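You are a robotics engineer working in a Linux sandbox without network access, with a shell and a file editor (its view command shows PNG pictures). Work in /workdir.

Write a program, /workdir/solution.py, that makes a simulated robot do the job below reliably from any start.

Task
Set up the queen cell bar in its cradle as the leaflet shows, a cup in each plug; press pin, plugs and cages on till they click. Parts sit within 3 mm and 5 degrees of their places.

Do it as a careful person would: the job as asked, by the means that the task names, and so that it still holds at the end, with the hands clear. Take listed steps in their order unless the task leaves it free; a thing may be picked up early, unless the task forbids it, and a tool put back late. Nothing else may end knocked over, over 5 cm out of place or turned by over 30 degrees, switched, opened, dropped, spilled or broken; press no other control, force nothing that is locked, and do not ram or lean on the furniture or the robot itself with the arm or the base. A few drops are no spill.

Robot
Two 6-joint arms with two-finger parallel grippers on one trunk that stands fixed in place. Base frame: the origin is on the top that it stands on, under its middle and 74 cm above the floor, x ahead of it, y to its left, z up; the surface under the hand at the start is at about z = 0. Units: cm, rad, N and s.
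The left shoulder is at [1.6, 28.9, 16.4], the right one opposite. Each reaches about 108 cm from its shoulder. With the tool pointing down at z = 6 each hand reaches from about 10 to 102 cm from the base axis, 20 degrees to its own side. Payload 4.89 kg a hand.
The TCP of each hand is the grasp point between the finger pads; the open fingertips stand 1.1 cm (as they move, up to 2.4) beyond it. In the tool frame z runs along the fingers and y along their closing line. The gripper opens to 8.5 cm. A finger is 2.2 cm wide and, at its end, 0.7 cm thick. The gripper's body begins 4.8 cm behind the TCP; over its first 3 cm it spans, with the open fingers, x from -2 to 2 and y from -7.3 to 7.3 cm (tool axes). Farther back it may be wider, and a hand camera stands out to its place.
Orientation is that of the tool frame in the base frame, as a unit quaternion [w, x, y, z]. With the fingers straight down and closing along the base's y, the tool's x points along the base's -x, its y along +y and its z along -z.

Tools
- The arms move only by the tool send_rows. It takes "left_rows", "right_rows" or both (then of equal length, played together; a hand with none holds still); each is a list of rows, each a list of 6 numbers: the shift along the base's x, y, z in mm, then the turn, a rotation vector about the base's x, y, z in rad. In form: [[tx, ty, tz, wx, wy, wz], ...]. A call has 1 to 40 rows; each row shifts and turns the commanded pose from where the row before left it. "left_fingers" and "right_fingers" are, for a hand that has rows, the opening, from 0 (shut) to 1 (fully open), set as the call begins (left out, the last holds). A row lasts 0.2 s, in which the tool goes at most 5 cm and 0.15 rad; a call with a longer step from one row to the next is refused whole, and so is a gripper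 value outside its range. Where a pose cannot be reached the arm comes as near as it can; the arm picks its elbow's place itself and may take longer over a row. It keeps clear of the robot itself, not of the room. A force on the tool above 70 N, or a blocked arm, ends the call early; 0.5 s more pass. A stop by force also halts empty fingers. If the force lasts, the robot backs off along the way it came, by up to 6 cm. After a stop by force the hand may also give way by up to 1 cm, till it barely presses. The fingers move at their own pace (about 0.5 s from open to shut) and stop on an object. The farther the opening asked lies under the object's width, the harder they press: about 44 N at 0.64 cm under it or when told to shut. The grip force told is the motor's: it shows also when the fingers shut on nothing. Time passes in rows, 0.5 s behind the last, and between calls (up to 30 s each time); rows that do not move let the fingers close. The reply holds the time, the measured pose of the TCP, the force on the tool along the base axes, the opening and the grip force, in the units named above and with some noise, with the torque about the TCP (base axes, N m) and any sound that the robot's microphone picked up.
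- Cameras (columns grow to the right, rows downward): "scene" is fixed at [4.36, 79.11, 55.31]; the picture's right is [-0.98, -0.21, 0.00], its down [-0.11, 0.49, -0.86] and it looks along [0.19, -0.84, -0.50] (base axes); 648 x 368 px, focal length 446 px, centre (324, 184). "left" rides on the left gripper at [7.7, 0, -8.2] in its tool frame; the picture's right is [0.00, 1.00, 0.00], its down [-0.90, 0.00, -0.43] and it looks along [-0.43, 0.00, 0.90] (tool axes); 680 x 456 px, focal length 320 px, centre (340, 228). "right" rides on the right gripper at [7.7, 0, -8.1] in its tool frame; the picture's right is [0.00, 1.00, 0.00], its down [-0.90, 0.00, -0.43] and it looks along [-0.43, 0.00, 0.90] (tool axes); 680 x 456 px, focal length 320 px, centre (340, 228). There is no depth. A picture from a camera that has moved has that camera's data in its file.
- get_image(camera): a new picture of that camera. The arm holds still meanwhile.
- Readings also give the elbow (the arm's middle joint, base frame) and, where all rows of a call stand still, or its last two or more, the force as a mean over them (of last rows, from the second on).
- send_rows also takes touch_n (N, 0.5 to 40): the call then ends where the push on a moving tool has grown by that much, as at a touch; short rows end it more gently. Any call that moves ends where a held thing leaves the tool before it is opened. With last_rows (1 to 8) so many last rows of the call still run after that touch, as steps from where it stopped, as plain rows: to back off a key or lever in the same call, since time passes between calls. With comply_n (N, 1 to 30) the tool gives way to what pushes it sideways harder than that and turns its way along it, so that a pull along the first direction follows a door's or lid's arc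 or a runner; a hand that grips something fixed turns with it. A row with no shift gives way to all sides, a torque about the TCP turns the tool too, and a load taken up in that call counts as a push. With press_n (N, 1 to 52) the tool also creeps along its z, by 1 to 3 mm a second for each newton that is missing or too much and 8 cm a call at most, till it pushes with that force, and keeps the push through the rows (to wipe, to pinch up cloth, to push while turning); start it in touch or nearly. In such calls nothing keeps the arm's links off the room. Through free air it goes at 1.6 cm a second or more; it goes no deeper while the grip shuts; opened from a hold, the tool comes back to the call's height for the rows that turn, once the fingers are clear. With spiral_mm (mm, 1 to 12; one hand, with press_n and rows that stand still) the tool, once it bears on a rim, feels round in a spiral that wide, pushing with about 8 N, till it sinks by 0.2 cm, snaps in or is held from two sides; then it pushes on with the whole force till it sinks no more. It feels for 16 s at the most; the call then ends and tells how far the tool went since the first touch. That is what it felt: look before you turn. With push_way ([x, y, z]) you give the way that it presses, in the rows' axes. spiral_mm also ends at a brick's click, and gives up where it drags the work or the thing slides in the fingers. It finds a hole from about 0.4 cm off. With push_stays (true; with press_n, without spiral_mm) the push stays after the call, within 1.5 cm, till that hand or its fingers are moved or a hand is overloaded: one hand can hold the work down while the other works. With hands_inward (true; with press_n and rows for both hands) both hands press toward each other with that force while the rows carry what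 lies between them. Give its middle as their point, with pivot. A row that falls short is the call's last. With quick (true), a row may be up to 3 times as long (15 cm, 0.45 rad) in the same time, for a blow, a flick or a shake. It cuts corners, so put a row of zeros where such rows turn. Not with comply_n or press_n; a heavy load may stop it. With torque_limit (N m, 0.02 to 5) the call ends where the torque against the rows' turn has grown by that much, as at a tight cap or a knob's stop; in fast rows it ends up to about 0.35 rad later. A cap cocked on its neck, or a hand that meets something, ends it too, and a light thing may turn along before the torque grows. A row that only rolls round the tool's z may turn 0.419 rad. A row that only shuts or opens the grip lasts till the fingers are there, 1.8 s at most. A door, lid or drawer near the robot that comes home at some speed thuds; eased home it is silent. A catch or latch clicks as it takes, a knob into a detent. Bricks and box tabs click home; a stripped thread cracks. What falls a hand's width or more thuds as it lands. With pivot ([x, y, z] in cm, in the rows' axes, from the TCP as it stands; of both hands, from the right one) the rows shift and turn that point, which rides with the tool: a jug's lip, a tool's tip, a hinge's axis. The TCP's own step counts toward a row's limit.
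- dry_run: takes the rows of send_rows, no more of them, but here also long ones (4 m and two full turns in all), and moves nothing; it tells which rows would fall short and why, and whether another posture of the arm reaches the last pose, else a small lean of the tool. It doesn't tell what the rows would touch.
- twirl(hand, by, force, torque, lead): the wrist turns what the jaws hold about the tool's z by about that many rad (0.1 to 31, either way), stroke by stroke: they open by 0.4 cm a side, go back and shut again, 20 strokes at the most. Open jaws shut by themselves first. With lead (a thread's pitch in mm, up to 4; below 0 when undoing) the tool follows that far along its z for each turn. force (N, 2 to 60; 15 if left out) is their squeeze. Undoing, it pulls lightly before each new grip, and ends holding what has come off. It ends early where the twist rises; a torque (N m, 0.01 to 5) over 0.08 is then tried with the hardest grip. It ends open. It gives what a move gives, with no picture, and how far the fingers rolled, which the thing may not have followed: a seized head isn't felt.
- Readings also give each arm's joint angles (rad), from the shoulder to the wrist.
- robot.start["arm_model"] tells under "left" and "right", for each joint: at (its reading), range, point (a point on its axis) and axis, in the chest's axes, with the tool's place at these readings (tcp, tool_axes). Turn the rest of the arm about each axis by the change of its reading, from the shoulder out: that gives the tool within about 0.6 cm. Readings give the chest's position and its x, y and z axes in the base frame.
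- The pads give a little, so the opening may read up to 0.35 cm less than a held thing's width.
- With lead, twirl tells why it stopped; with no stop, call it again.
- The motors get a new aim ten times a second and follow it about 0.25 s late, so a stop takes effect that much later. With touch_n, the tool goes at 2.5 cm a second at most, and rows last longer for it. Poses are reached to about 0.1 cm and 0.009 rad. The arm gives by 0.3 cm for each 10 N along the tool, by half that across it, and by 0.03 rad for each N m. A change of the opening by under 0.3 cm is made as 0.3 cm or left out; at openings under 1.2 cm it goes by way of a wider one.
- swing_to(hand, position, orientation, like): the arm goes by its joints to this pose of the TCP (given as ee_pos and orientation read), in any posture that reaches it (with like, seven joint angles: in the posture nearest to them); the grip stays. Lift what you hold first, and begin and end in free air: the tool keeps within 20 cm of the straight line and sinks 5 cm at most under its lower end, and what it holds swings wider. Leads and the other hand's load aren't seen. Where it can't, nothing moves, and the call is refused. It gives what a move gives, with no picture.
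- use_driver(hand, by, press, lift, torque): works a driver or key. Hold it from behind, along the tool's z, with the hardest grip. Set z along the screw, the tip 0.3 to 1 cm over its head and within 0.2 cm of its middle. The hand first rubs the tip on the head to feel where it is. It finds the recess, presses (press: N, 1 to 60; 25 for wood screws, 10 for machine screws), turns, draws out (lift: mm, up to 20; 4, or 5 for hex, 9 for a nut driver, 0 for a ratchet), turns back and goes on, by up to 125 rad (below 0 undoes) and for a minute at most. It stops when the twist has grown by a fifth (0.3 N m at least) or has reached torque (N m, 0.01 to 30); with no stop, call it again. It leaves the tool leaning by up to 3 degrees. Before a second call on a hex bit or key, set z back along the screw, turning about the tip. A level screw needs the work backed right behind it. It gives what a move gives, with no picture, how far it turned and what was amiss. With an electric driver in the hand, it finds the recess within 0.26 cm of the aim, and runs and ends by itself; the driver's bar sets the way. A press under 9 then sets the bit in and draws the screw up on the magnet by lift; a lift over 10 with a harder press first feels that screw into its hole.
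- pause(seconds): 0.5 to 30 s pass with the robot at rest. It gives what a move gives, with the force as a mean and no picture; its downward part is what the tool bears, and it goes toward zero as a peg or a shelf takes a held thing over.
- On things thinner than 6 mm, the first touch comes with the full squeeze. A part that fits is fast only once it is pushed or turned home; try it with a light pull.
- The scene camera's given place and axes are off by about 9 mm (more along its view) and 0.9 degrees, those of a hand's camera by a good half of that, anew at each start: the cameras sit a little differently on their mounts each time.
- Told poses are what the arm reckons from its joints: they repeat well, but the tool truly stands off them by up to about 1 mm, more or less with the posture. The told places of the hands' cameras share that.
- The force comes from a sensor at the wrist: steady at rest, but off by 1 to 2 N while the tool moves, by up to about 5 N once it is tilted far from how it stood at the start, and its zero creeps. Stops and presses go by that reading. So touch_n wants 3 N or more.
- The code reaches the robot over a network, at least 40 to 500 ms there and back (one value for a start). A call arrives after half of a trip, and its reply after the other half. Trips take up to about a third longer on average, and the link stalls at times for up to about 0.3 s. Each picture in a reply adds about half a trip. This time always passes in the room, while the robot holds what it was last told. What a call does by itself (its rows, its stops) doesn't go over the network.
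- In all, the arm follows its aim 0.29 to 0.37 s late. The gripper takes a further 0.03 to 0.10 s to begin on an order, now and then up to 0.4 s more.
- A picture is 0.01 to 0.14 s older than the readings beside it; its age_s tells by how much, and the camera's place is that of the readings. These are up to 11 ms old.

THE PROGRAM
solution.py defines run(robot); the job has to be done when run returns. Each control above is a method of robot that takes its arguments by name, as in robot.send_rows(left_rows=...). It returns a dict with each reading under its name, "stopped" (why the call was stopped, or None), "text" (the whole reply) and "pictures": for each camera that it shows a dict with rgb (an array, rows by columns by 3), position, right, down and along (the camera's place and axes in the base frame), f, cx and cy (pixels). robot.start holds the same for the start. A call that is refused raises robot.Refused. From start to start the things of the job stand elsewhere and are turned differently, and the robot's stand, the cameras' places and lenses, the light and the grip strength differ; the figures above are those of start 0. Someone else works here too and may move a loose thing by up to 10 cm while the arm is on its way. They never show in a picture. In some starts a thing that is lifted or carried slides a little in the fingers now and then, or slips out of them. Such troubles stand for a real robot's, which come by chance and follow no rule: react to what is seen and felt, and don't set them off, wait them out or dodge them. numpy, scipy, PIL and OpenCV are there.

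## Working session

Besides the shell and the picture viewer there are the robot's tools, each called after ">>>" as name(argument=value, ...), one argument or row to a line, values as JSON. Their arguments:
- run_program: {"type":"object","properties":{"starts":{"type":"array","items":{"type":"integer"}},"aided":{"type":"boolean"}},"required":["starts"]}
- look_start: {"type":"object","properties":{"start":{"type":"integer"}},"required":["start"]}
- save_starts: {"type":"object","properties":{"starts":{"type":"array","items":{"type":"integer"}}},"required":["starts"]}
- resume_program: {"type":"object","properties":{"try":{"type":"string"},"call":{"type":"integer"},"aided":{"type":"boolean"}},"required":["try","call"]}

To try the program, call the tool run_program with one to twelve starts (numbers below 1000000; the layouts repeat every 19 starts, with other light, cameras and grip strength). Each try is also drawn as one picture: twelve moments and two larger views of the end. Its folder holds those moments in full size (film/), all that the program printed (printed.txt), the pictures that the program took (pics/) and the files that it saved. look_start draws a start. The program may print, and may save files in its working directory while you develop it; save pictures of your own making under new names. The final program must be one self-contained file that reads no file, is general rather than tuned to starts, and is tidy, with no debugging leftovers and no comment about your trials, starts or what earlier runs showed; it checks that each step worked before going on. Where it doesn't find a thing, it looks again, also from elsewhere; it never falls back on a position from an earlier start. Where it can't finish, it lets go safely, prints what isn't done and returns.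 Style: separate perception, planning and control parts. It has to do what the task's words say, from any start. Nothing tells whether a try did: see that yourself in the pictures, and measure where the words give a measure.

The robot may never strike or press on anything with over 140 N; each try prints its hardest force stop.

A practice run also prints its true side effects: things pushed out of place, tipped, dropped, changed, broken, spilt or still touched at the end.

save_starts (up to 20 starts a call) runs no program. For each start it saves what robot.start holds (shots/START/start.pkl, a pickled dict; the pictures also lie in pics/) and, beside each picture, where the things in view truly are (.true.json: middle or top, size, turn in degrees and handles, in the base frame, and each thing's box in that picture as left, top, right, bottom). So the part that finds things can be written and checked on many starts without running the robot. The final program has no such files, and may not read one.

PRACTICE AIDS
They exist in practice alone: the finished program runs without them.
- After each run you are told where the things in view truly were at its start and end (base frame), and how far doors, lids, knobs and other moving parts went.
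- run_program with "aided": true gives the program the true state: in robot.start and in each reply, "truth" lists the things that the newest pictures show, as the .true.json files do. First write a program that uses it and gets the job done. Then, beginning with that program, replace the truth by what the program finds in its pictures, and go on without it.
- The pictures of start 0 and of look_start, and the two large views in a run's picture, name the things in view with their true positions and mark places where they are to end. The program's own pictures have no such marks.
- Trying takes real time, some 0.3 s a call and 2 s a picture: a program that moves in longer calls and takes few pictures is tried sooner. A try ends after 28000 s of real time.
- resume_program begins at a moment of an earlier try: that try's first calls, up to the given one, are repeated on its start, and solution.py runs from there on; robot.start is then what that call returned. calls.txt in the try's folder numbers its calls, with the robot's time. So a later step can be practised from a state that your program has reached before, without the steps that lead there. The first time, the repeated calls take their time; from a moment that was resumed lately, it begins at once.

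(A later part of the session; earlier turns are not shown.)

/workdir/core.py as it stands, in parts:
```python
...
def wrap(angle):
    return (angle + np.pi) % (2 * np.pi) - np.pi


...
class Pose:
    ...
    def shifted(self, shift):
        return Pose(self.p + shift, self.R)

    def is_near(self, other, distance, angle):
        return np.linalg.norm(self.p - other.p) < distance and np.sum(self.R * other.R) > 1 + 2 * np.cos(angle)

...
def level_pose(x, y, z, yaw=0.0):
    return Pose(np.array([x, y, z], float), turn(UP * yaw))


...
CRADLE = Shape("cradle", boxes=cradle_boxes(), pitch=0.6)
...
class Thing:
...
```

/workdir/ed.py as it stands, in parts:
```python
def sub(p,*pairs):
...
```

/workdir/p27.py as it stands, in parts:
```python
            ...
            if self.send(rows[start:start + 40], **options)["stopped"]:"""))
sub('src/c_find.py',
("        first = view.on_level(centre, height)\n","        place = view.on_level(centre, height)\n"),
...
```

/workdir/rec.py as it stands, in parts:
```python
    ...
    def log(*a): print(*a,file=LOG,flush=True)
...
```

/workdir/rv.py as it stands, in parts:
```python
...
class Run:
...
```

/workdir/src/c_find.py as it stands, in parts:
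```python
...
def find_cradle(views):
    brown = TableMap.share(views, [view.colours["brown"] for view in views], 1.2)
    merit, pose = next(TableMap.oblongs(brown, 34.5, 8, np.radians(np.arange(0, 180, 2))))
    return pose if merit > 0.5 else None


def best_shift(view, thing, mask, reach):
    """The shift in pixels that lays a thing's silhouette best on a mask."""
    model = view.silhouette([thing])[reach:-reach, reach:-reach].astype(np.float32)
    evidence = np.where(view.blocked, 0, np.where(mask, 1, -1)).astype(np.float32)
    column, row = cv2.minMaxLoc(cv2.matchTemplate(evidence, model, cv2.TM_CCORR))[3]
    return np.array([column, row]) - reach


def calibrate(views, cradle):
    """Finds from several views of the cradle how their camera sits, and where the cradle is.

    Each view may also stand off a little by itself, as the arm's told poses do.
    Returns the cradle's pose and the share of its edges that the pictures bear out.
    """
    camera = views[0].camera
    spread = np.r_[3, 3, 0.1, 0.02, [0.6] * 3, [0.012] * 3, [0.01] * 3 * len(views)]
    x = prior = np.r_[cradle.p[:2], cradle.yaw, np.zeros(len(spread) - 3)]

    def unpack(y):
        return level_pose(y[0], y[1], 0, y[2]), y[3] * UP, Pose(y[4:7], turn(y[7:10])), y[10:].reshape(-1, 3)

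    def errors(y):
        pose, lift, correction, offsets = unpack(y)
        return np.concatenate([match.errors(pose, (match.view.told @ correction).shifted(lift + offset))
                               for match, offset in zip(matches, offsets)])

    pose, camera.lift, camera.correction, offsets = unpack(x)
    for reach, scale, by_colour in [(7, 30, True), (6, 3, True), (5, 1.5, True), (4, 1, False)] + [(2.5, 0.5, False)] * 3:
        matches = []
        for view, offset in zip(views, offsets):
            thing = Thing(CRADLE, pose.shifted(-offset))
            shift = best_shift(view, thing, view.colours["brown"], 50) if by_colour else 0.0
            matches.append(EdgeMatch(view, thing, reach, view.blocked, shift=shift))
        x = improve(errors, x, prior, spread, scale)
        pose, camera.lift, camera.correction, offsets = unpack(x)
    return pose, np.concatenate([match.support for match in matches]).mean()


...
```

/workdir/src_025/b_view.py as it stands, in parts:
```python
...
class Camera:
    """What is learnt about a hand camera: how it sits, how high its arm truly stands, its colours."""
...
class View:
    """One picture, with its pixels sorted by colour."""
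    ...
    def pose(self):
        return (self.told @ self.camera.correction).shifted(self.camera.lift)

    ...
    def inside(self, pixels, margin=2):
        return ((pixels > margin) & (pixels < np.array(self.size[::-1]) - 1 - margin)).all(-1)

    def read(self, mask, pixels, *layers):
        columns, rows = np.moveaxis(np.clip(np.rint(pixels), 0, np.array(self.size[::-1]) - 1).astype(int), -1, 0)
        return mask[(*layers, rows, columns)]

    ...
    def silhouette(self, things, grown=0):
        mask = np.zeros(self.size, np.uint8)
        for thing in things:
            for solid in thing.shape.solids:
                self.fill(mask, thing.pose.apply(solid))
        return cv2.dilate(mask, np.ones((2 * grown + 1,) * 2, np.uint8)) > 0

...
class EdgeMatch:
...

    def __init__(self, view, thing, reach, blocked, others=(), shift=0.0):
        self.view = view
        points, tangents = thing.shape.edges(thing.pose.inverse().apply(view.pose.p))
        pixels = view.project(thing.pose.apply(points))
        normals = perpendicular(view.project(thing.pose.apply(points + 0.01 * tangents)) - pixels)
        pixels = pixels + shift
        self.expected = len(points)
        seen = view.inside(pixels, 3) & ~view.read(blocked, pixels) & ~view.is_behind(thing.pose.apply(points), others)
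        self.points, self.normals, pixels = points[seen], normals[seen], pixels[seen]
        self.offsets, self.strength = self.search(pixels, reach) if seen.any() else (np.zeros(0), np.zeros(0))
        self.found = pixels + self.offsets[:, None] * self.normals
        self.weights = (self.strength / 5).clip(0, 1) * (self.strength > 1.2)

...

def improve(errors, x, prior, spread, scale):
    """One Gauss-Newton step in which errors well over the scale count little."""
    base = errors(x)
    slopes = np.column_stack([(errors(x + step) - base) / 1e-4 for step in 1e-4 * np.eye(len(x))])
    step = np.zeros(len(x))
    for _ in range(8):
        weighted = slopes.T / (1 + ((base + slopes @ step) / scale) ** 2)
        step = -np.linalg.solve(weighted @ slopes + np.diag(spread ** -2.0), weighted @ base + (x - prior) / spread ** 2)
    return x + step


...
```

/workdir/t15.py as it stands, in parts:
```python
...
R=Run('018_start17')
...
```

```bash
cd /workdir && cat src/c_locate.py src/c_stray.py
```

```text
@dataclass(eq=False)
class Sighting:
    """A thing fitted to pictures, with how far it moved from the guess and the matches of its edges."""

    thing: Thing
    offset: np.ndarray
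    matches: list

    @property
    def support(self):
        """From 0 to 1, how well its edges agree with the pictures."""
        support = np.concatenate([match.support for match in self.matches])
        return support.sum() / (len(support) + 0.05 * self.matches[0].expected)

    @property
    def evidence(self):
        """Like the support, but growing with the edges explained, so that it tells a round part's ends apart."""
        shape = self.thing.shape
        gains = [(match.support - 0.45).sum() / len(shape.rims[0][0])
                 + (lattice_contrast(match.view, self.thing) if shape is CAGE else 0) for match in self.matches]
        return np.mean(gains)

    @property
    def is_telling(self):
        """Any strip of wood may pass for the bar unless its rings are in sight."""
        return self.thing.shape is not BAR or sum((match.points[:, 2] > 1.5).sum() for match in self.matches) > 35

    def outdoes(self, other):
        return self.evidence > other.evidence + 0.12 and self.support > other.support - 0.03

    def is_in(self, seat):
        """Whether no part of it stands clearly higher than it does in its seat."""
        rise = self.thing.cloud[:, 2].max() - Thing(self.thing.shape, seat).cloud[:, 2].max()
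        return rise < 0.35 and np.linalg.norm(self.thing.pose.p - seat.p) < 0.6


def locate(view, thing, frame, spread, starts, blocked, others=(), doubt=0.0):
    """Fits a thing that may have shifted along, and turned about, the axes of a frame.

    spread tells how freely it moves in each of the six ways; the search begins at the best of the starts.
    """
    local = frame.inverse() @ thing.pose

    def pose_of(x):
        return frame @ Pose(x[:3], turn(x[3:])) @ local

    def promise(x):
        match = EdgeMatch(view, Thing(thing.shape, pose_of(x)), 4, blocked)
        return (match.weights * np.exp(-(match.offsets / 3) ** 2)).sum() / (len(match.points) + 10)

    def merit(sighting):
        moved = np.linalg.norm(sighting.offset * (1, 1, 1, 2, 2, 2))
        return sighting.support - 0.04 * moved - doubt * min(1.0, moved / 0.5)

    sightings = []
    for start in [np.zeros(6)] + sorted(np.array(starts, float), key=promise)[-5:]:
        x, matches = refine([view], thing.shape, pose_of, start, spread, (4, 3, 2, 2), [blocked], others)
        sightings.append(Sighting(Thing(thing.shape, pose_of(x), view.detail_at(thing.middle)), x, matches))
    return max(sightings, key=merit)


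def offsets(x=(0,), y=(0,), z=(0,), roll=(0,), pitch=(0,), yaw=(0,)):
    return list(itertools.product(x, y, z, roll, pitch, yaw))


def locate_resting(view, thing, blocked, others=()):
    """A thing that rests at about its known place."""
    steps = (-0.5, -0.25, 0, 0.25, 0.5)
    turns = LOCKED if thing.shape is not BAR and thing.stance != LYING else 0.2
    return locate(view, thing, level_pose(*thing.middle), [0.5, 0.5, LOCKED, LOCKED, LOCKED, turns],
                  offsets(x=steps, y=steps), blocked, others)


def locate_closely(view, thing, others):
    """Like locate_resting, but mindful of poses that look much alike.

    A round part may be the other way round.  The bar may be one ring further along; then None is returned.
    """
    sighting = locate_resting(view, thing, view.blocked, others)
    if thing.shape is not BAR:
        flipped = locate_resting(view, thing.flipped, view.blocked, others)
        return flipped if flipped.outdoes(sighting) else sighting
    shifted = [Thing(BAR, thing.pose @ level_pose(x, 0, 0)) for x in (6, -6, 7, -7) if thing.pose.axis[2] > 0.999]
    is_sure = all(locate_resting(view, other, view.blocked, others).support < sighting.support - 0.05 for other in shifted)
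    return sighting if is_sure else None


def locate_held(view, thing):
    """A thing between the pads: it can only have slid along them or turned about their closing line.

    One picture shows a slide in one direction only.  It is taken to be downward, unless that is along the line of sight.
    """
    centre, closing = view.tool.apply(UP * (fingertip(view.opening) - 0.6)), view.tool.R[:, 1]
    across, down = unit(np.cross(closing, centre - view.pose.p)), unit(closing * closing[2] - UP)
    way = down if abs(down @ across) > 0.45 else across
    pads = Pose(centre, np.column_stack([way, closing, np.cross(way, closing)]))
    pitches = (-0.06, 0, 0.06) if thing.shape is BAR else (-0.3, -0.15, 0, 0.15, 0.3)
    return locate(view, thing, pads, [0.1, 0.02, LOCKED, 0.002, 0.05, 0.002],
                  offsets(x=np.linspace(-1.2, 1.2, 17), pitch=pitches), np.zeros(view.size, bool), doubt=0.2)


def locate_seated(view, thing, blocked):
    """A round part in its seat, or perched on it."""
    return locate(view, thing, thing.pose, [0.015, 0.015, 0.2, 0.01, 0.01, LOCKED], offsets(z=np.arange(0.2, 1.1, 0.2)), blocked)


def locate_freely(views, thing, others):
    """A thing fitted in all six ways to several pictures."""
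    shape = thing.shape
    frame = Pose(thing.middle, thing.pose.R)

    def pose_of(x):
        return frame @ Pose(x[:3], turn(x[3:])) @ Pose(-shape.middle, np.eye(3))

    spread = [0.3] * 4 + ([0.04, 0.04] if shape is BAR else [0.3, LOCKED])
    x, matches = refine(views, shape, pose_of, np.zeros(6), spread, (5, 4, 3, 2, 2), None, others)
    return Sighting(Thing(shape, pose_of(x), max(view.detail_at(thing.middle) for view in views)), x, matches)


@functools.lru_cache(16)
def own_colour(view, shape):
    """Pixels that may belong to such a thing."""
    if shape is BAR:
        return view.colours["cream"]
    if shape in (CUP, PLUG):
        return closed(view.colours[shape.colour] | view.colours["dark"], 5)
    mask = opened(closed(view.colours["orange"] if shape is CAGE else view.blueness > 0.18, 5), 5).astype(np.uint8)
    for outline in cv2.findContours(mask, cv2.RETR_EXTERNAL, cv2.CHAIN_APPROX_SIMPLE)[0]:
        cv2.fillConvexPoly(mask, cv2.convexHull(outline), 1)
    return mask > 0


def colour_misfit(views, thing, others):
    """The share of a thing's visible surface that has a wrong colour, summed over its kinds of surface.

    The space round a pin or cage, and past either end of the bar, counts as one where its colour must not be.
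    """
    shape, misses = thing.shape, {}
    for view in views:
        local = shape.cloud[~shape.hides(shape.cloud, thing.pose.inverse().apply(view.pose.p))]
        kinds = [(local, grown(own_colour(view, shape), 3), 20)]
        if shape is BAR:
            wood = view.colours["cream"]
            from_ring = np.hypot(np.abs(local[:, :1] - BAR.RINGS).min(1), local[:, 1])
            past = np.array(offsets((15.3, 15.6), (-0.6, 0, 0.6), (0.5,)))[:, :3]
            kinds = [(local[local[:, 2] < 1.05], grown(wood | view.colours["orange"], 3), 20),
                     (local[(local[:, 2] > 1.05) & (from_ring > 0.85)], grown(~wood & ~view.colours["table"], 3), 60 * len(views)),
                     (local[(local[:, 2] == 0) & (np.abs(from_ring - 1) < 0.2)], ~view.colours["brown"], 20),
                     (past, ~opened(wood, 5), 12 * len(views)), (past * (-1, 1, 1), ~opened(wood, 5), 12 * len(views))]
        for kind, (points, colour, padding) in enumerate(kinds):
            points = thing.pose.apply(points)
            wrong = ~view.read(colour, view.project(points[view.shows(points, others)]))
            misses.setdefault(kind, [np.zeros(padding)]).append(wrong)
        if shape in (PIN, CAGE):
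            alike = [thing, *(other for other in others if other.shape is shape)]
            ring = view.silhouette([thing], 9) & ~view.silhouette(alike, 3) & ~view.blocked
            misses.setdefault("round", [np.zeros(20)]).append(own_colour(view, shape)[ring])
    return sum(np.concatenate(rows).mean() for rows in misses.values())


def likely_centres(views, shape, point, reach, others, supports):
    """Points round a place that have a thing's colour in every picture and lie near a support."""
    pitch = 0.45 * min(shape.radius, 1.1)
    spans = [np.arange(-reach, reach, pitch) + middle for middle in point[:2]]
    points = np.stack(np.meshgrid(*spans, np.arange(0.4, 6 + 6 * (shape is not BAR), pitch)), axis=-1).reshape(-1, 3)
    seen = np.zeros(len(points))
    for view in views:
        margin = 0 if shape is BAR else 0.6 * shape.radius * view.scale_at(point)
        keep = view.read(~grown(~own_colour(view, shape), margin), view.project(points))
        keep[~keep] = ~view.shows(points[~keep], others)
        points, seen = points[keep], seen[keep] + view.shows(points[keep], others)
    points, rest = points[seen >= 2], 6.0 if shape is BAR else np.hypot(shape.radius, shape.length / 2) + 0.2
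    return points[np.minimum(supports.query(points, distance_upper_bound=rest)[0], points[:, 2]) < rest]


def scan(views, shape, centres, turns, others):
    """For each turn and centre, how well the pictures show a thing there; coarse but quick."""
    total, count = np.zeros((len(turns), len(centres))), np.full(len(centres), 0.3)
    tiles = np.unique(centres // 6, axis=0, return_inverse=True)[1].ravel()
    for view in views:
        shown, colour = view.shows(centres, others), own_colour(view, shape)
        count += shown
        for tile in np.unique(tiles[shown]):
            some = shown & (tiles == tile)
            middle = centres[some].mean(0)
            for i, axes in enumerate(turns):
                points, tangents = shape.edges(shape.middle + (view.pose.p - middle) @ axes)
                step = len(points) // 70 + 1
                points, tangents = (points[::step] - shape.middle) @ axes.T, tangents[::step] @ axes.T
                along = view.project(middle + points + 0.01 * tangents) - view.project(middle + points)
                layers = np.rint(np.arctan2(along[:, 0], -along[:, 1]) * 8 / np.pi).astype(int) % 8
                pixels = view.project(centres[some, None] + points)
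                inner, outer = (view.read(colour, view.project(centres[some, None] + size * points[::2])).mean(1)
                                for size in (0.9, 1.3))
                total[i, some] += view.read(view.edge_maps, pixels, layers).mean(1) + inner - (shape in (PIN, CAGE)) * outer
    return total / count


def part_turns(count):
    """Turns that spread a round part's axis evenly, from upright to inverted."""
    rises = np.linspace(1, -1, count)
    return [axis_pose(np.zeros(3), np.sqrt(1 - z * z) * heading(2.4 * i) + z * UP).R for i, z in enumerate(rises)]


def straight_runs(points):
    """Yields the middle and direction of runs among some points that are shaped like the bar, the fullest first."""
    def members(points, middles, ways, width):
        along = ((points - middles) * ways).sum(-1)
        return (np.abs(along) < 15) & (((points - middles) ** 2).sum(-1) - along ** 2 < width ** 2)

    random = np.random.default_rng(0)
    while len(points) > 60:
        some = points[random.permutation(len(points))[:1500]]
        a, b = some[random.integers(len(some), size=(2, 2000, 1))]
        middles, ways = (a + b) / 2, unit(b - a)
        best = (members(some, middles, ways, 1.1).sum(1) * (np.abs(np.linalg.norm(ways[:, 0, :2], axis=1)) > 0.8)).argmax()
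        middle, way = middles[best, 0], ways[best, 0]
        for _ in range(3):
            run = points[members(points, middle, way, 1.5)]
            middle, way = run.mean(0), np.linalg.svd(run - run.mean(0), full_matrices=False)[2][0]
        yield middle, way
        points = points[~members(points, middle, way, 2.0)]


def best_guesses(views, shape, centres, turns, others, count):
    """The poses that a scan favours, no two of them alike."""
    merits = scan(views, shape, centres, turns, others)
    for _ in range(count):
        i, j = np.unravel_index(merits.argmax(), merits.shape)
        yield Thing(shape, Pose(centres[j] - turns[i] @ shape.middle, turns[i]))
        alike = np.array([axes[:, 2] @ turns[i][:, 2] > 0.8 for axes in turns])
        merits[np.ix_(alike, np.linalg.norm(centres - centres[j], axis=1) < shape.radius)] = 0


def bar_guesses(views, middle, way, others):
    """Poses of a bar that lies along a line, shifted and rolled in any way."""
    across = unit(np.cross(UP, way))
    level = np.column_stack([way, across, np.cross(way, across)])
    line = np.array(offsets(np.arange(-9, 9, 0.3), (-0.3, 0, 0.3), (-0.6, -0.3, 0, 0.3)))[:, :3]
    turns = [level @ turn((roll, 0, 0)) for roll in np.arange(12) * np.pi / 6]
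    return best_guesses(views, BAR, middle + line @ level.T, turns, others, 6)


def off_its_support(thing, cradle, supports):
    """How far a thing's pose lies inside the table or the cradle, or else floats clear of all."""
    local = cradle.inverse().apply(thing.cloud)
    lowest = local[:, 2].min()
    depth = max(-lowest, *(np.minimum(local - lo, hi - local).min(1).max() for lo, hi in np.array(CRADLE.boxes)))
    return max(0, depth - 0.12, min(lowest, supports.query(thing.cloud)[0].min()) - 0.35)


def settled(thing):
    """The thing in its exact resting pose if it is all but in one, else as it is."""
    shape, pose = thing.shape, thing.pose
    if shape is not BAR:
        pose = axis_pose(pose.p, pose.axis)
    elif pose.R[2, 1] < 0:
        pose = pose @ level_pose(0, 0, 0, np.pi)
    thing, way = Thing(shape, pose, thing.detail), pose.R[:, 0] if shape is BAR else pose.axis
    stance = min(shape.rests, key=lambda stance: abs(stance - pose.axis[2]))
    rest = Thing(shape, shape.resting(stance, *thing.middle[:2], np.arctan2(way[1], way[0])), thing.detail)
    is_resting = rest.pose.axis @ pose.axis > 0.992 and np.abs(rest.spheres - thing.spheres).max() < 0.3
    return rest if is_resting else thing


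def find_anyhow(views, shape, point, reach, bench):
    """One more thing of a kind near a point, in any pose and on whatever it lies, from several pictures; or None."""
    others = bench.things
    supports = cKDTree(np.vstack([other.cloud for other in others]))

    def fitted(guesses):
        return [locate_freely(views, guess, others) for guess in guesses]

    def merit(sighting):
        thing = sighting.thing
        is_known = any(other.overlaps(thing) for other in others if other.shape is shape)
        is_ruled_out = is_known or bench.is_mirage(thing) or bench.is_over_table(thing.cloud).mean() < 0.8
        return (sighting.support - 0.5 * colour_misfit(views, thing, others) - is_ruled_out
                - off_its_support(thing, bench.cradle, supports) / shape.radius)

    centres = likely_centres(views, shape, point, reach, others, supports)
    centres = centres[bench.is_over_table(centres)]
    sightings = fitted(Thing(shape, seat.shifted(0.2 * UP)) for seat in bench.open_seats(shape))
    if shape is BAR:
        for middle, way in itertools.islice(straight_runs(centres), 8):
            rough = fitted(bar_guesses(views, middle, way, others))
            best = max(rough, key=lambda sighting: sighting.support)
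            if best.support > 0.3:
                sightings += rough + fitted(bar_guesses(views, best.thing.middle, best.thing.pose.R[:, 0], others))
    elif len(centres):
        if len(centres) > 500:
            centres = centres[np.argsort(-scan(views, shape, centres, part_turns(20), others).max(0))[:500]]
        turns = part_turns(int(16 * (shape.length / shape.radius) ** 2))
        sightings += fitted(best_guesses(views, shape, centres, turns, others, 20))
    best = max((sighting for sighting in sightings if sighting.support > 0.45 and sighting.is_telling), key=merit, default=None)
    if not best or merit(best) < 0.44:
        return None
    if shape is not BAR and (flipped := locate_freely(views, best.thing.flipped, others)).outdoes(best):
        best = flipped
    return settled(best.thing)
```

```bash
cd /workdir && cat src/c_world.py src/g_ctrl.py
```

```text
class Bench:
    """What the pictures have shown of the table and the things on it."""

    LOW_CLUTTER, TALL_CLUTTER = 1.9, 27.0

    def __init__(self, cradle, leaflet):
        self.cradle = cradle
        self.fixed = [Thing(CRADLE, cradle)] + ([leaflet] if leaflet else [])
        self.loose, self.seated = [], []
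        self.mirages = []  # finds that a closer look did not bear out
        self.out_of_bounds = np.zeros((0, 3))  # where a fallen thing may stand, till it is found
        self.bare = np.zeros(TableMap.POINTS.shape[:2], bool)
        self.covered = self.bare.copy()

    @property
    def things(self):
        return self.fixed + self.seated + self.loose

    @staticmethod
    def places(shape):
        return (0,) if shape in (BAR, PIN) else BAR.RINGS

    def is_taken(self, shape, seat):
        return any(thing.shape is shape and np.linalg.norm(thing.pose.p - seat.p) < 2 for thing in self.seated)

    def open_seats(self, shape):
        seats = [self.cradle @ level_pose(x, 0, RAIL_TOP + shape.home) for x in self.places(shape)]
        return [seat for seat in seats if not self.is_taken(shape, seat)]

    def loose_ones(self, shape):
        return [thing for thing in self.loose if thing.shape is shape]

    def uncovered_cups(self):
        return [cup for cup in self.seated if cup.shape is CUP and not self.is_taken(CAGE, cup.pose)]

    def cradle_places(self):
        return [self.cradle.apply(np.array([x, 0.0, 0.0])) for x in (0, 11, -11)]

    def from_cradle(self, points):
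        """How far the nearest of some points lies beside the cradle."""
        return np.linalg.norm((np.abs(self.cradle.inverse().apply(points)[..., :2]) - CRADLE.boxes[0][1][:2]).clip(0), axis=-1).min()

    def strays(self):
        """The loose round parts that lie on the cradle."""
        return [thing for thing in self.loose if thing.shape is not BAR and self.from_cradle(thing.spheres[:, :3]) == 0]

    def seat_under(self, thing):
        """The open seat in which a loose thing stands, or None."""
        return next((seat for seat in self.open_seats(thing.shape) if thing.pose.axis[2] > 0.95
                     and np.linalg.norm((thing.pose.p - seat.p) * (1, 1, 0.3)) < 0.4), None)

    @contextlib.contextmanager
    def fenced_off(self, point, height):
        """Counts the space round a point and over the cradle as taken, up to a height."""
        grid = np.array(offsets(np.arange(-18, 19, 2.0), np.arange(-8, 9, 2.0), np.arange(max(height, 1), 0, -2.5)))[:, :3]
        self.out_of_bounds = np.vstack([self.cradle.apply(grid), point * (1, 1, 0) + grid * (0.55, 1.25, 1)])
        yield
        self.out_of_bounds = np.zeros((0, 3))

    def take_in(self, view):
        """Brings the loose things and the map of the table up to date with a picture."""
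        hidden = view.blocked | view.silhouette(self.fixed + self.seated, 2)
        self.loose = [thing for thing in self.loose if not self.is_gone(view, thing, hidden)]
        for thing in find_parts(view, hidden):
            self.note(self.likeliest(view, thing, hidden))
        pixels = view.project(TableMap.POINTS)
        shown = view.inside(pixels) & ~view.read(hidden, pixels)
        shown &= unit(view.pose.p - TableMap.POINTS)[..., 2] > 0.5
        table = view.read(opened(view.colours["table"], 3), pixels)
        self.bare |= shown & table
        self.covered |= shown & ~table & ~view.read(view.silhouette(self.loose, 3), pixels)

    @staticmethod
    def is_gone(view, thing, hidden):
        if view.detail_at(thing.middle) < 4.5 or view.shows(thing.cloud).mean() < 0.3:
            return False
        outline = view.silhouette([thing])
        place = outline & ~hidden
        return place.sum() > 0.5 * outline.sum() and opened(view.colours["table"], 3)[place].mean() > 0.7

    def likeliest(self, view, thing, hidden):
        """A new find, unless the pose known from earlier pictures explains this one about as well."""
        known = [locate_resting(view, old, hidden) for old in self.loose_ones(thing.shape)
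                 if old.overlaps(thing) and old.detail > 0]
        if known and known[0].support > locate_resting(view, thing, hidden).support - 0.06:
            return known[0].thing
        return thing

    def note(self, thing):
        """Enters a sighting, unless a closer one of the same place stands."""
        rivals = [old for old in self.loose if old.overlaps(thing) and old.shape is not BAR]
        for old in rivals:
            has_moved = old.shape is thing.shape and np.linalg.norm(old.middle - thing.middle) > 0.8
            if old.detail > 1.3 * thing.detail and not has_moved:
                return
        if thing.detail <= 3.5 or self.is_mirage(thing):
            return
        if rivals:
            self.loose = [old for old in self.loose if old not in rivals] + [thing]
        else:
            self.enter(thing)

    def enter(self, thing):
        """Adds a loose thing, which accounts for the table being covered there."""
        self.loose.append(thing)
        for x, y, _, radius in thing.spheres:
            self.covered &= np.hypot(TableMap.POINTS[..., 0] - x, TableMap.POINTS[..., 1] - y) > radius + 0.8

    def is_mirage(self, thing):
        return any(map(thing.is_like, self.mirages))

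    def is_plausible(self, thing):
        """Whether a find is hard to mistake: it rests as such things do, or is the bar, or lies on the cradle."""
        return thing.is_usual or thing.shape is BAR or self.from_cradle(thing.cloud) == 0

    def confirmed(self, view, old):
        """The loose thing at a known place, with its pose from a close picture; None if that does not bear it out."""
        thing = next((thing for thing in self.loose_ones(old.shape) if thing.overlaps(old)), None)
        if not thing:
            return None
        sighting = locate_closely(view, thing, self.fixed[:1] + self.seated)
        if not sighting or sighting.support < (0.4 if self.is_plausible(sighting.thing) else 0.55):
            self.loose.remove(thing)
            self.mirages += [thing] * (thing.shape is not BAR)
            return None
        thing.pose, thing.detail = sighting.thing.pose, sighting.thing.detail
        return thing

    def table_cells(self):
        """The oblong of cells that the table fills."""
        rows, columns = (np.flatnonzero(self.bare.sum(axis) > 12) for axis in (1, 0))
        return np.s_[rows[0]:rows[-1] + 1, columns[0]:columns[-1] + 1]

    def is_over_table(self, points):
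        low, high = TableMap.POINTS[self.table_cells()][(0, -1), (0, -1), :2]
        return ((points[:, :2] > low - 1) & (points[:, :2] < high)).all(1)

    def clutter(self):
        """Points on whatever else stands on the table, and on the wall behind it; wide things count as tall."""
        cells = self.table_cells()
        points = TableMap.POINTS[cells]
        mask = cv2.morphologyEx((self.covered & ~self.bare)[cells].astype(np.uint8), cv2.MORPH_OPEN,
                                np.ones((2, 2), np.uint8), anchor=(0, 0)) > 0
        mask = (self.covered & ~self.bare)[cells] & grown(mask, 3)
        wide = opened(np.pad(mask, 1), 7 / TableMap.PITCH)[1:-1, 1:-1]
        layers = [points[mask] + z * UP for z in np.linspace(0.3, self.LOW_CLUTTER, 4)]
        layers += [points[::3, ::3][wide[::3, ::3]] + z * UP for z in np.linspace(3, self.TALL_CLUTTER, 17)]
        layers += [points[-1, ::3] + z * UP for z in np.arange(0, 70, 1.5)]
        return np.vstack(layers)

    def obstacles(self, without=None):
        things = [thing for thing in self.things if thing is not without]
        return np.vstack([thing.cloud for thing in things] + [self.clutter(), self.out_of_bounds])


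# =============================================================================
# Control
# =============================================================================

class Setback(Exception):
    """A step did not go as planned; the job looks again and tries anew."""


class Unfinished(Exception):
    """The job cannot be carried further."""


class Arm:
    """One arm with its hand and camera.  Both arms share the latest readings."""

    STILL = [0.0] * 6
    TAPS = [radius * heading(2 * np.pi * (i + 0.5) / count) for radius, count in ((0, 1), (0.17, 6), (0.33, 11))
            for i in range(count)]

    def __init__(self, robot, name, readings):
        self.robot, self.name, self.readings = robot, name, readings
        self.model = Kinematics(robot.start["arm_model"][name], robot.start["chest position"])
        self.rest_pose = self.model.pose_at(1.0, -0.3, 1.1)
        self.camera = Camera()
        self.clicked = False
        self.force_zero = 0.0

    @property
    def pose(self):
        w, x, y, z = self.readings[f"{self.name}_orientation"]
        return Pose(self.camera.lift + self.readings[f"{self.name}_ee_pos"], Rotation.from_quat([x, y, z, w]).as_matrix())

    @property
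    def opening(self):
        return float(np.clip(self.readings[f"{self.name}_opening"], 0, FULL_OPENING))

    @property
    def spheres(self):
        return self.model.spheres(self.pose, self.opening)

    @property
    def is_resting(self):
        return np.linalg.norm(self.pose.p - self.rest_pose.p) < 2

    def send(self, rows, opening=None, **options):
        options[f"{self.name}_rows"] = np.array(rows, float).tolist()
        if opening is not None:
            options[f"{self.name}_fingers"] = float(np.clip(opening / FULL_OPENING, 0, 1))
        try:
            reply = self.robot.send_rows(**options)
        except self.robot.Refused as refusal:
            raise Setback(f"a move was refused ({refusal})") from refusal
        self.readings.update(reply)
        self.clicked |= any(sound in str(reply.get("heard")) for sound in ("snap", "click"))
        return reply

    @staticmethod
    def rows_through(steps):
        p, R = poses_along(steps)
        turns = Rotation.from_matrix(R[1:] @ R[:-1].transpose(0, 2, 1)).as_rotvec()
        return np.hstack([10 * np.diff(p, axis=0), turns])

    def accepts(self, route):
        """Asks the robot whether it can follow a route that starts where the hand is."""
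        for coarseness in (1, 1.5, 2.5, 4, 8):
            legs = [divided(a, b, 6 * coarseness, 0.25 * coarseness)[1:] for a, b in zip(route, route[1:])]
            rows = self.rows_through(np.vstack([route[0], *legs]))
            if len(rows) <= 40:
                break
        try:
            return "fall short" not in self.robot.dry_run(**{f"{self.name}_rows": rows.tolist()})["text"]
        except self.robot.Refused:
            return False

    def go(self, corner, yaw_now, pace, **options):
        """Moves straight to a corner of a route and comes to rest; tells whether it got there.

        pace is in cm a row.  yaw_now tells in which winding of the route's yaw the hand stands.
        """
        here = coordinates(self.pose)
        here[3] = yaw_now + wrap(here[3] - yaw_now)
        rows = [*self.rows_through(divided(here, corner, pace, 0.13)), self.STILL]
        for start in range(0, len(rows), 40):
            if self.send(rows[start:start + 40], **options)["stopped"]:
                return False
        return np.linalg.norm(self.pose.p - corner[:3]) < 0.6

    def follow(self, route):
        for a, b in zip(route, route[1:]):
            if np.abs(b - a).max() > 1e-6 and not self.go(b, a[3], 4.0):
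                raise Setback(f"the {self.name} arm was held up on its way")

    def move(self, pose, pace=2.0, **options):
        """A short straight move; tells whether it got there."""
        corner = coordinates(pose)
        return self.go(corner, corner[3], pace, **options)

    def settle_at(self, pose):
        """Corrects what the servos leave over."""
        for _ in range(3):
            if self.pose.is_near(pose, 0.05, 0.007) or not self.move(pose):
                break

    def set_fingers(self, opening):
        if abs(opening - self.opening) > 0.05:
            self.send([self.STILL] * 3, opening)

    def holds(self, width, squeeze):
        return width - min(0.45, 0.6 * squeeze) < self.opening < width + 0.3

    def close_on(self, grasp, width, squeeze):
        """Feels its way from the stand-off to a grasp pose and shuts the fingers."""
        near = stand_off(grasp, 1.0)
        self.move(near, 0.5, touch_n=6)
        if self.pose.is_near(near, 0.3, 0.05):
            self.settle_at(near)
            if self.move(grasp, 0.25, touch_n=5) and not self.pose.is_near(grasp, 0.06, 0.02):
                self.move(grasp, 0.25, touch_n=5)
        if not self.pose.is_near(grasp, 0.35, 0.05):
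            raise Setback("the fingers met something on their way in")
        self.set_fingers(width - squeeze)
        if not self.holds(width, squeeze):
            raise Setback(f"the fingers shut to {self.opening:.2f} cm on what should be {width:.2f} cm wide")

    def tare(self):
        """Notes what the force sensor reads in free air."""
        self.force_zero = self.send([self.STILL] * 3)[f"{self.name}_ft_force"][2]

    def bear_down(self, force, rows=8, **options):
        """Pushes straight down; returns the level at which the hand ends."""
        self.send([self.STILL] * rows, press_n=max(1.0, force + self.force_zero), push_way=[0, 0, -1], **options)
        return self.pose.p[2]

    def tap(self, home, rim):
        """Hops over the rim's level to a spot and bears on it lightly; returns the level at which the hand ends."""
        self.move(self.pose.shifted((rim + 0.5 - self.pose.p[2]) * UP))
        self.move(home.shifted((rim + 0.5 - home.p[2]) * UP))
        self.move(home.shifted((rim - 0.3 - home.p[2]) * UP), 0.1, touch_n=3)
        return self.bear_down(4)

    def tap_in(self, home, shape):
        """Finds a narrow seat by light taps round the aim, then presses; tells whether the thing went in."""
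        if not shape.short and self.bear_down(shape.press) < home.p[2] + 0.25:
            return True
        rim = self.tap(home.shifted((0.45, 0, 0)), self.pose.p[2] + 0.1)
        for shift in self.TAPS:
            level = self.tap(home.shifted(shift), rim)
            rim = max(rim, level)
            if level < rim - 0.1 and self.bear_down(shape.press) < rim - 0.27:
                return True
        return False

    def spiral_in(self, home, shape):
        """Finds a seat by a spiral on its rim, then presses; tells whether the thing went in."""
        width = self.opening
        for share, spiral in ((1.0, 3), (1.0, 0), (1.3, 5), (1.3, 0)):
            touch = self.pose
            height = touch.p[2] - home.p[2]
            if self.clicked or not shape.clicks and height < 0.1 or self.opening < width - 0.25:
                break
            if spiral and height > 0.35:
                level = self.bear_down(share * shape.press, 3, spiral_mm=spiral)
                if not self.clicked and level > touch.p[2] - 0.2:
                    self.move(touch)
            elif not spiral and height < 1.0:
                self.bear_down(share * shape.press)
        return self.clicked or self.pose.p[2] < home.p[2] + 0.55

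    def press_home(self, home, shape):
        """Lowers what it holds into its seat and presses; tells whether it is in far enough to be let go."""
        self.clicked = False
        self.tare()
        entry = home.shifted(1.15 * UP)
        if self.move(entry, 0.5, touch_n=4):
            self.settle_at(entry)
            self.move(home.shifted(-0.2 * UP), 0.15, touch_n=4)
        if self.pose.p[2] > home.p[2] + 1.9:
            return False
        return self.tap_in(home, shape) if shape.is_slender else self.spiral_in(home, shape)

    def press_on(self, home, forces):
        """Presses on a thing with the shut fingertips till it clicks; returns how far over the home pose they end."""
        self.clicked = False
        self.tare()
        self.move(home.shifted(1.5 * UP), 1.0, touch_n=4)
        self.move(home.shifted(-0.3 * UP), 0.2, touch_n=4)
        for force in forces:
            if not self.clicked and self.pose.p[2] - home.p[2] < 0.75:
                self.bear_down(force)
        height = self.pose.p[2] - home.p[2]
        self.move(home.shifted(Planner.STAND_OFF * UP))
        return height

    def back_off(self, opening):
        """Lets go and draws the hand back."""
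        self.set_fingers(opening)
        self.move(stand_off(self.pose, Planner.STAND_OFF))

    def view(self, other):
        links = np.concatenate(list(self.model.solve(*stacked([self.pose]))[2].values()), axis=1)[0]
        picture = self.robot.get_image(camera=self.name)["pictures"][self.name]
        return View(picture, self.camera, self.pose, self.opening, np.vstack([links, other.spheres]))
```

```bash
cd /workdir && cp -r src src_027 && python - <<'EOF'
from ed import sub
sub('src/b_view.py',
 ("blocked, others=(), shift=0.0):\n        self.view = view\n","blocked, others=()):\n        self.view, self.thing = view, thing\n"),
 ("        pixels = pixels + shift\n",""),
 ("def improve(",'''class OutlineMatch(EdgeMatch):
    """The same for the cradle's outline alone, paired with where its brown ends; rough, but it reaches far."""

    RUN = 8

    def search(self, pixels, reach):
        view, run = self.view, self.RUN
        model = view.silhouette([self.thing]).astype(float)
        outward = view.read(model, pixels - 3 * self.normals) - view.read(model, pixels + 3 * self.normals)
        steps = np.arange(-reach - run, reach + run + 1)
        across = pixels[:, None] + (outward[:, None] * steps)[..., None] * self.normals[:, None]
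        known = view.inside(across) & ~view.read(view.blocked, across)
        brown, table = (np.cumsum(view.read(view.colours[name], across) & known, axis=1) for name in ("brown", "table"))
        clearness = (brown[:, run:-run] - brown[:, :-2 * run]) * (table[:, 2 * run:] - table[:, run:-run]) / run ** 2
        best = (clearness * np.exp(-(steps[run:-run] / reach) ** 2)).argmax(1)
        return outward * (best - reach), 5 * clearness[np.arange(len(pixels)), best]


def improve('''))
sub('src/c_find.py',
 (("def best_shift(","def calibrate("),""),
 (("    for reach, scale, by_colour","        x = improve("),'''    rounds = [(OutlineMatch, 90, 30), (OutlineMatch, 50, 10), (OutlineMatch, 25, 4), (OutlineMatch, 10, 2),
              (EdgeMatch, 5, 1.5), (EdgeMatch, 4, 1)] + [(EdgeMatch, 2.5, 0.5)] * 3
    for kind, reach, scale in rounds:
        matches = [kind(view, Thing(CRADLE, pose.shifted(-offset)), reach, view.blocked)
                   for view, offset in zip(views, offsets)]
'''))
EOF
python build.py rec.py
cat > t35.py <<'EOF'
from rv import *
rng=np.random.default_rng(1)
for d in sys.argv[1:]:
    d=os.path.basename(d); R=Run(d)
    L=[l for l in open(R.d+'/log.txt') if l.startswith('calibrate')]
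    cams={h:Camera() for h in('left','right')}
    def raw(n):
        r=R.V[n]; rgb=cv2.imread(R.files[n-1])[:,:,::-1].copy()
        return View(dict(r['pic'],rgb=rgb),cams[r['hand']],Pose(*r['tool']),r['opening'],r['spheres'])
    ns=sorted(R.V); hands=[R.V[n]['hand'] for n in ns]
    nw=[i for i,n in enumerate(ns) if R.V[n]['tool'][0][2]<27][0]
    c=find_cradle([raw(n) for n in ns[:nw]]); i=nw; out=[]
    for l in (L[:2] if d!='027_start42' else L[:1]):
        k=int(l.split()[1]); V=[raw(n) for n in ns[i:i+k]]; i+=k
        old=float(l.split('corr')[0].split()[-1])
        p,s=calibrate(V,c); corr=V[0].camera.correction; bad=0
        for _ in range(3):
            g=level_pose(*(p.p[:2]+rng.choice([-1.5,1.5],2)),0,p.yaw+rng.choice([-1,1])*np.radians(7))
            q,s2=calibrate(V,g); bad+= not(q.is_near(p,.03,.002) and s2>s-.03)
        out.append(f'{k} old {old:.2f} new {s:.2f} guess off {np.degrees(wrap(c.yaw-p.yaw)):.1f} {np.linalg.norm(c.p-p.p):.1f} corr {corr.p.round(2)} vs {l.split("corr")[1].split("lift")[0]} bad {bad}')
    print(d,' | '.join(out),flush=True)
EOF
(python t35.py runs/027_* > /tmp/a.txt 2>&1 & python t35.py runs/024_* > /tmp/b.txt 2>&1; wait); cat /tmp/a.txt /tmp/b.txt
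```

```text
027_start36 5 old 0.85 new 0.85 guess off -0.0 0.3 corr [-0.07  0.48 -0.27] vs  [-0.07  0.48 -0.27]  bad 0 | 5 old 0.76 new 0.76 guess off 0.1 0.3 corr [ 0.75  0.12 -0.19] vs  [ 0.75  0.12 -0.19]  bad 0
027_start37 5 old 0.84 new 0.84 guess off 0.0 0.4 corr [0.22 0.14 0.33] vs  [0.22 0.14 0.33]  bad 0 | 5 old 0.84 new 0.84 guess off 0.1 0.4 corr [-0.   -0.51  0.75] vs  [-0.   -0.51  0.75]  bad 0
027_start38 5 old 0.86 new 0.86 guess off -0.0 1.2 corr [-0.61 -0.18  0.06] vs  [-0.61 -0.18  0.06]  bad 0 | 6 old 0.84 new 0.84 guess off 0.1 1.2 corr [ 0.05  0.15 -0.63] vs  [ 0.05  0.14 -0.63]  bad 0
027_start39 6 old 0.87 new 0.87 guess off -0.0 0.1 corr [ 0.05  0.04 -0.94] vs  [ 0.05  0.04 -0.94]  bad 0 | 5 old 0.81 new 0.81 guess off 0.1 0.1 corr [ 0.29 -0.33 -0.24] vs  [ 0.29 -0.33 -0.24]  bad 0
027_start40 5 old 0.86 new 0.86 guess off -0.0 0.5 corr [ 0.22 -0.44 -0.05] vs  [ 0.22 -0.45 -0.05]  bad 0 | 5 old 0.85 new 0.85 guess off -0.0 0.5 corr [-0.24  0.07  0.03] vs  [-0.24  0.07  0.03]  bad 0
027_start41 6 old 0.84 new 0.84 guess off 0.0 0.3 corr [-0.32 -0.02  0.09] vs  [-0.32 -0.02  0.09]  bad 0 | 6 old 0.84 new 0.84 guess off 0.1 0.3 corr [ 0.45 -0.2  -0.43] vs  [ 0.45 -0.2  -0.43]  bad 0
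027_start42 6 old 0.17 new 0.87 guess off -3.9 0.2 corr [0.17 0.54 0.53] vs  [ 0.8  -0.28 -0.11]  bad 0
027_start43 5 old 0.86 new 0.86 guess off 0.1 0.3 corr [ 0.08 -0.01  0.06] vs  [ 0.08 -0.01  0.06]  bad 0 | 6 old 0.85 new 0.85 guess off 0.1 0.3 corr [-0.13 -0.74 -0.58] vs  [-0.13 -0.74 -0.58]  bad 0
027_start44 5 old 0.84 new 0.84 guess off 0.0 0.4 corr [-0.12  0.12 -0.89] vs  [-0.12  0.12 -0.89]  bad 0 | 6 old 0.86 new 0.86 guess off 0.0 0.4 corr [-0.23  0.04 -0.54] vs  [-0.23  0.04 -0.54]  bad 0
027_start45 5 old 0.85 new 0.85 guess off -0.1 0.3 corr [ 0.04  0.43 -0.43] vs  [ 0.04  0.43 -0.43]  bad 0 | 5 old 0.85 new 0.85 guess off 0.0 0.3 corr [-0.09 -0.39  0.07] vs  [-0.09 -0.38  0.07]  bad 0
027_start46 6 old 0.84 new 0.84 guess off -0.1 0.4 corr [-0.32  0.24  0.05] vs  [-0.32  0.24  0.05]  bad 0 | 5 old 0.78 new 0.78 guess off -0.0 0.4 corr [-0.02  0.18 -0.52] vs  [-0.01  0.18 -0.52]  bad 0
027_start47 6 old 0.85 new 0.85 guess off 0.1 0.0 corr [-0.06 -0.11 -0.17] vs  [-0.06 -0.11 -0.17]  bad 0 | 6 old 0.84 new 0.84 guess off 0.0 0.1 corr [-0.26  0.16 -0.48] vs  [-0.26  0.16 -0.48]  bad 0
024_start12 6 old 0.86 new 0.87 guess off -0.1 0.3 corr [ 0.16 -0.43  0.02] vs  [ 0.16 -0.43  0.02]  bad 0 | 7 old 0.77 new 0.77 guess off -0.0 0.3 corr [-0.32 -0.09 -0.38] vs  [-0.32 -0.09 -0.38]  bad 0
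024_start24 5 old 0.85 new 0.85 guess off -0.1 0.2 corr [-0.02  0.17  0.43] vs  [-0.02  0.17  0.43]  bad 0 | 6 old 0.80 new 0.80 guess off -0.0 0.2 corr [-0.01  0.15 -0.23] vs  [-0.01  0.15 -0.23]  bad 0
024_start25 5 old 0.87 new 0.87 guess off 2.1 0.1 corr [ 0.27 -0.44  0.11] vs  [ 0.27 -0.44  0.11]  bad 0 | 6 old 0.78 new 0.78 guess off 2.2 0.1 corr [0.26 0.24 0.77] vs  [0.26 0.25 0.77]  bad 0
024_start26 6 old 0.87 new 0.87 guess off 0.0 0.4 corr [-0.23 -0.16  0.36] vs  [-0.23 -0.16  0.37]  bad 0 | 5 old 0.78 new 0.78 guess off 0.0 0.4 corr [-0.3  -0.01 -0.73] vs  [-0.3  -0.01 -0.73]  bad 0
024_start28 6 old 0.87 new 0.87 guess off 0.0 0.9 corr [ 0.88 -0.34 -0.35] vs  [ 0.88 -0.34 -0.35]  bad 0 | 6 old 0.84 new 0.84 guess off 0.1 0.8 corr [ 0.21  0.24 -0.03] vs  [ 0.21  0.24 -0.03]  bad 0
024_start29 6 old 0.86 new 0.86 guess off 0.0 0.6 corr [-0.03  0.4   0.08] vs  [-0.03  0.4   0.08]  bad 0 | 6 old 0.84 new 0.84 guess off -0.0 0.6 corr [-0.02 -0.34 -1.11] vs  [-0.02 -0.34 -1.11]  bad 0
024_start30 6 old 0.88 new 0.88 guess off -0.1 0.1 corr [-0.05 -0.07  0.43] vs  [-0.05 -0.07  0.43]  bad 0 | 6 old 0.79 new 0.79 guess off -0.0 0.1 corr [-0.35  0.13  0.5 ] vs  [-0.35  0.13  0.5 ]  bad 0
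024_start31 6 old 0.84 new 0.84 guess off 0.2 0.5 corr [ 0.19  0.58 -0.39] vs  [ 0.19  0.58 -0.4 ]  bad 0 | 7 old 0.81 new 0.81 guess off -0.1 0.5 corr [-0.12  0.33  0.17] vs  [-0.12  0.33  0.17]  bad 0
024_start32 5 old 0.86 new 0.86 guess off -0.1 0.3 corr [ 0.16  0.29 -0.43] vs  [ 0.16  0.29 -0.43]  bad 0 | 5 old 0.83 new 0.83 guess off 0.0 0.3 corr [-0.39  0.08  0.76] vs  [-0.39  0.08  0.76]  bad 0
024_start33 5 old 0.81 new 0.81 guess off -0.1 0.2 corr [-0.14  0.22  0.59] vs  [-0.14  0.22  0.59]  bad 0 | 6 old 0.84 new 0.84 guess off 0.1 0.2 corr [-0.2   0.26  0.34] vs  [-0.2   0.26  0.34]  bad 0
024_start34 5 old 0.85 new 0.85 guess off 1.9 0.1 corr [-0.35 -0.36  0.1 ] vs  [-0.35 -0.36  0.1 ]  bad 0 | 6 old 0.86 new 0.86 guess off 2.1 0.1 corr [ 0.39  0.36 -0.37] vs  [ 0.39  0.36 -0.37]  bad 0
024_start35 6 old 0.88 new 0.88 guess off -0.1 0.4 corr [ 0.21  0.41 -0.21] vs  [ 0.21  0.41 -0.21]  bad 0 | 5 old 0.85 new 0.85 guess off 0.1 0.5 corr [ 0.09 -0.02 -0.53] vs  [ 0.09 -0.02 -0.53]  bad 0
```

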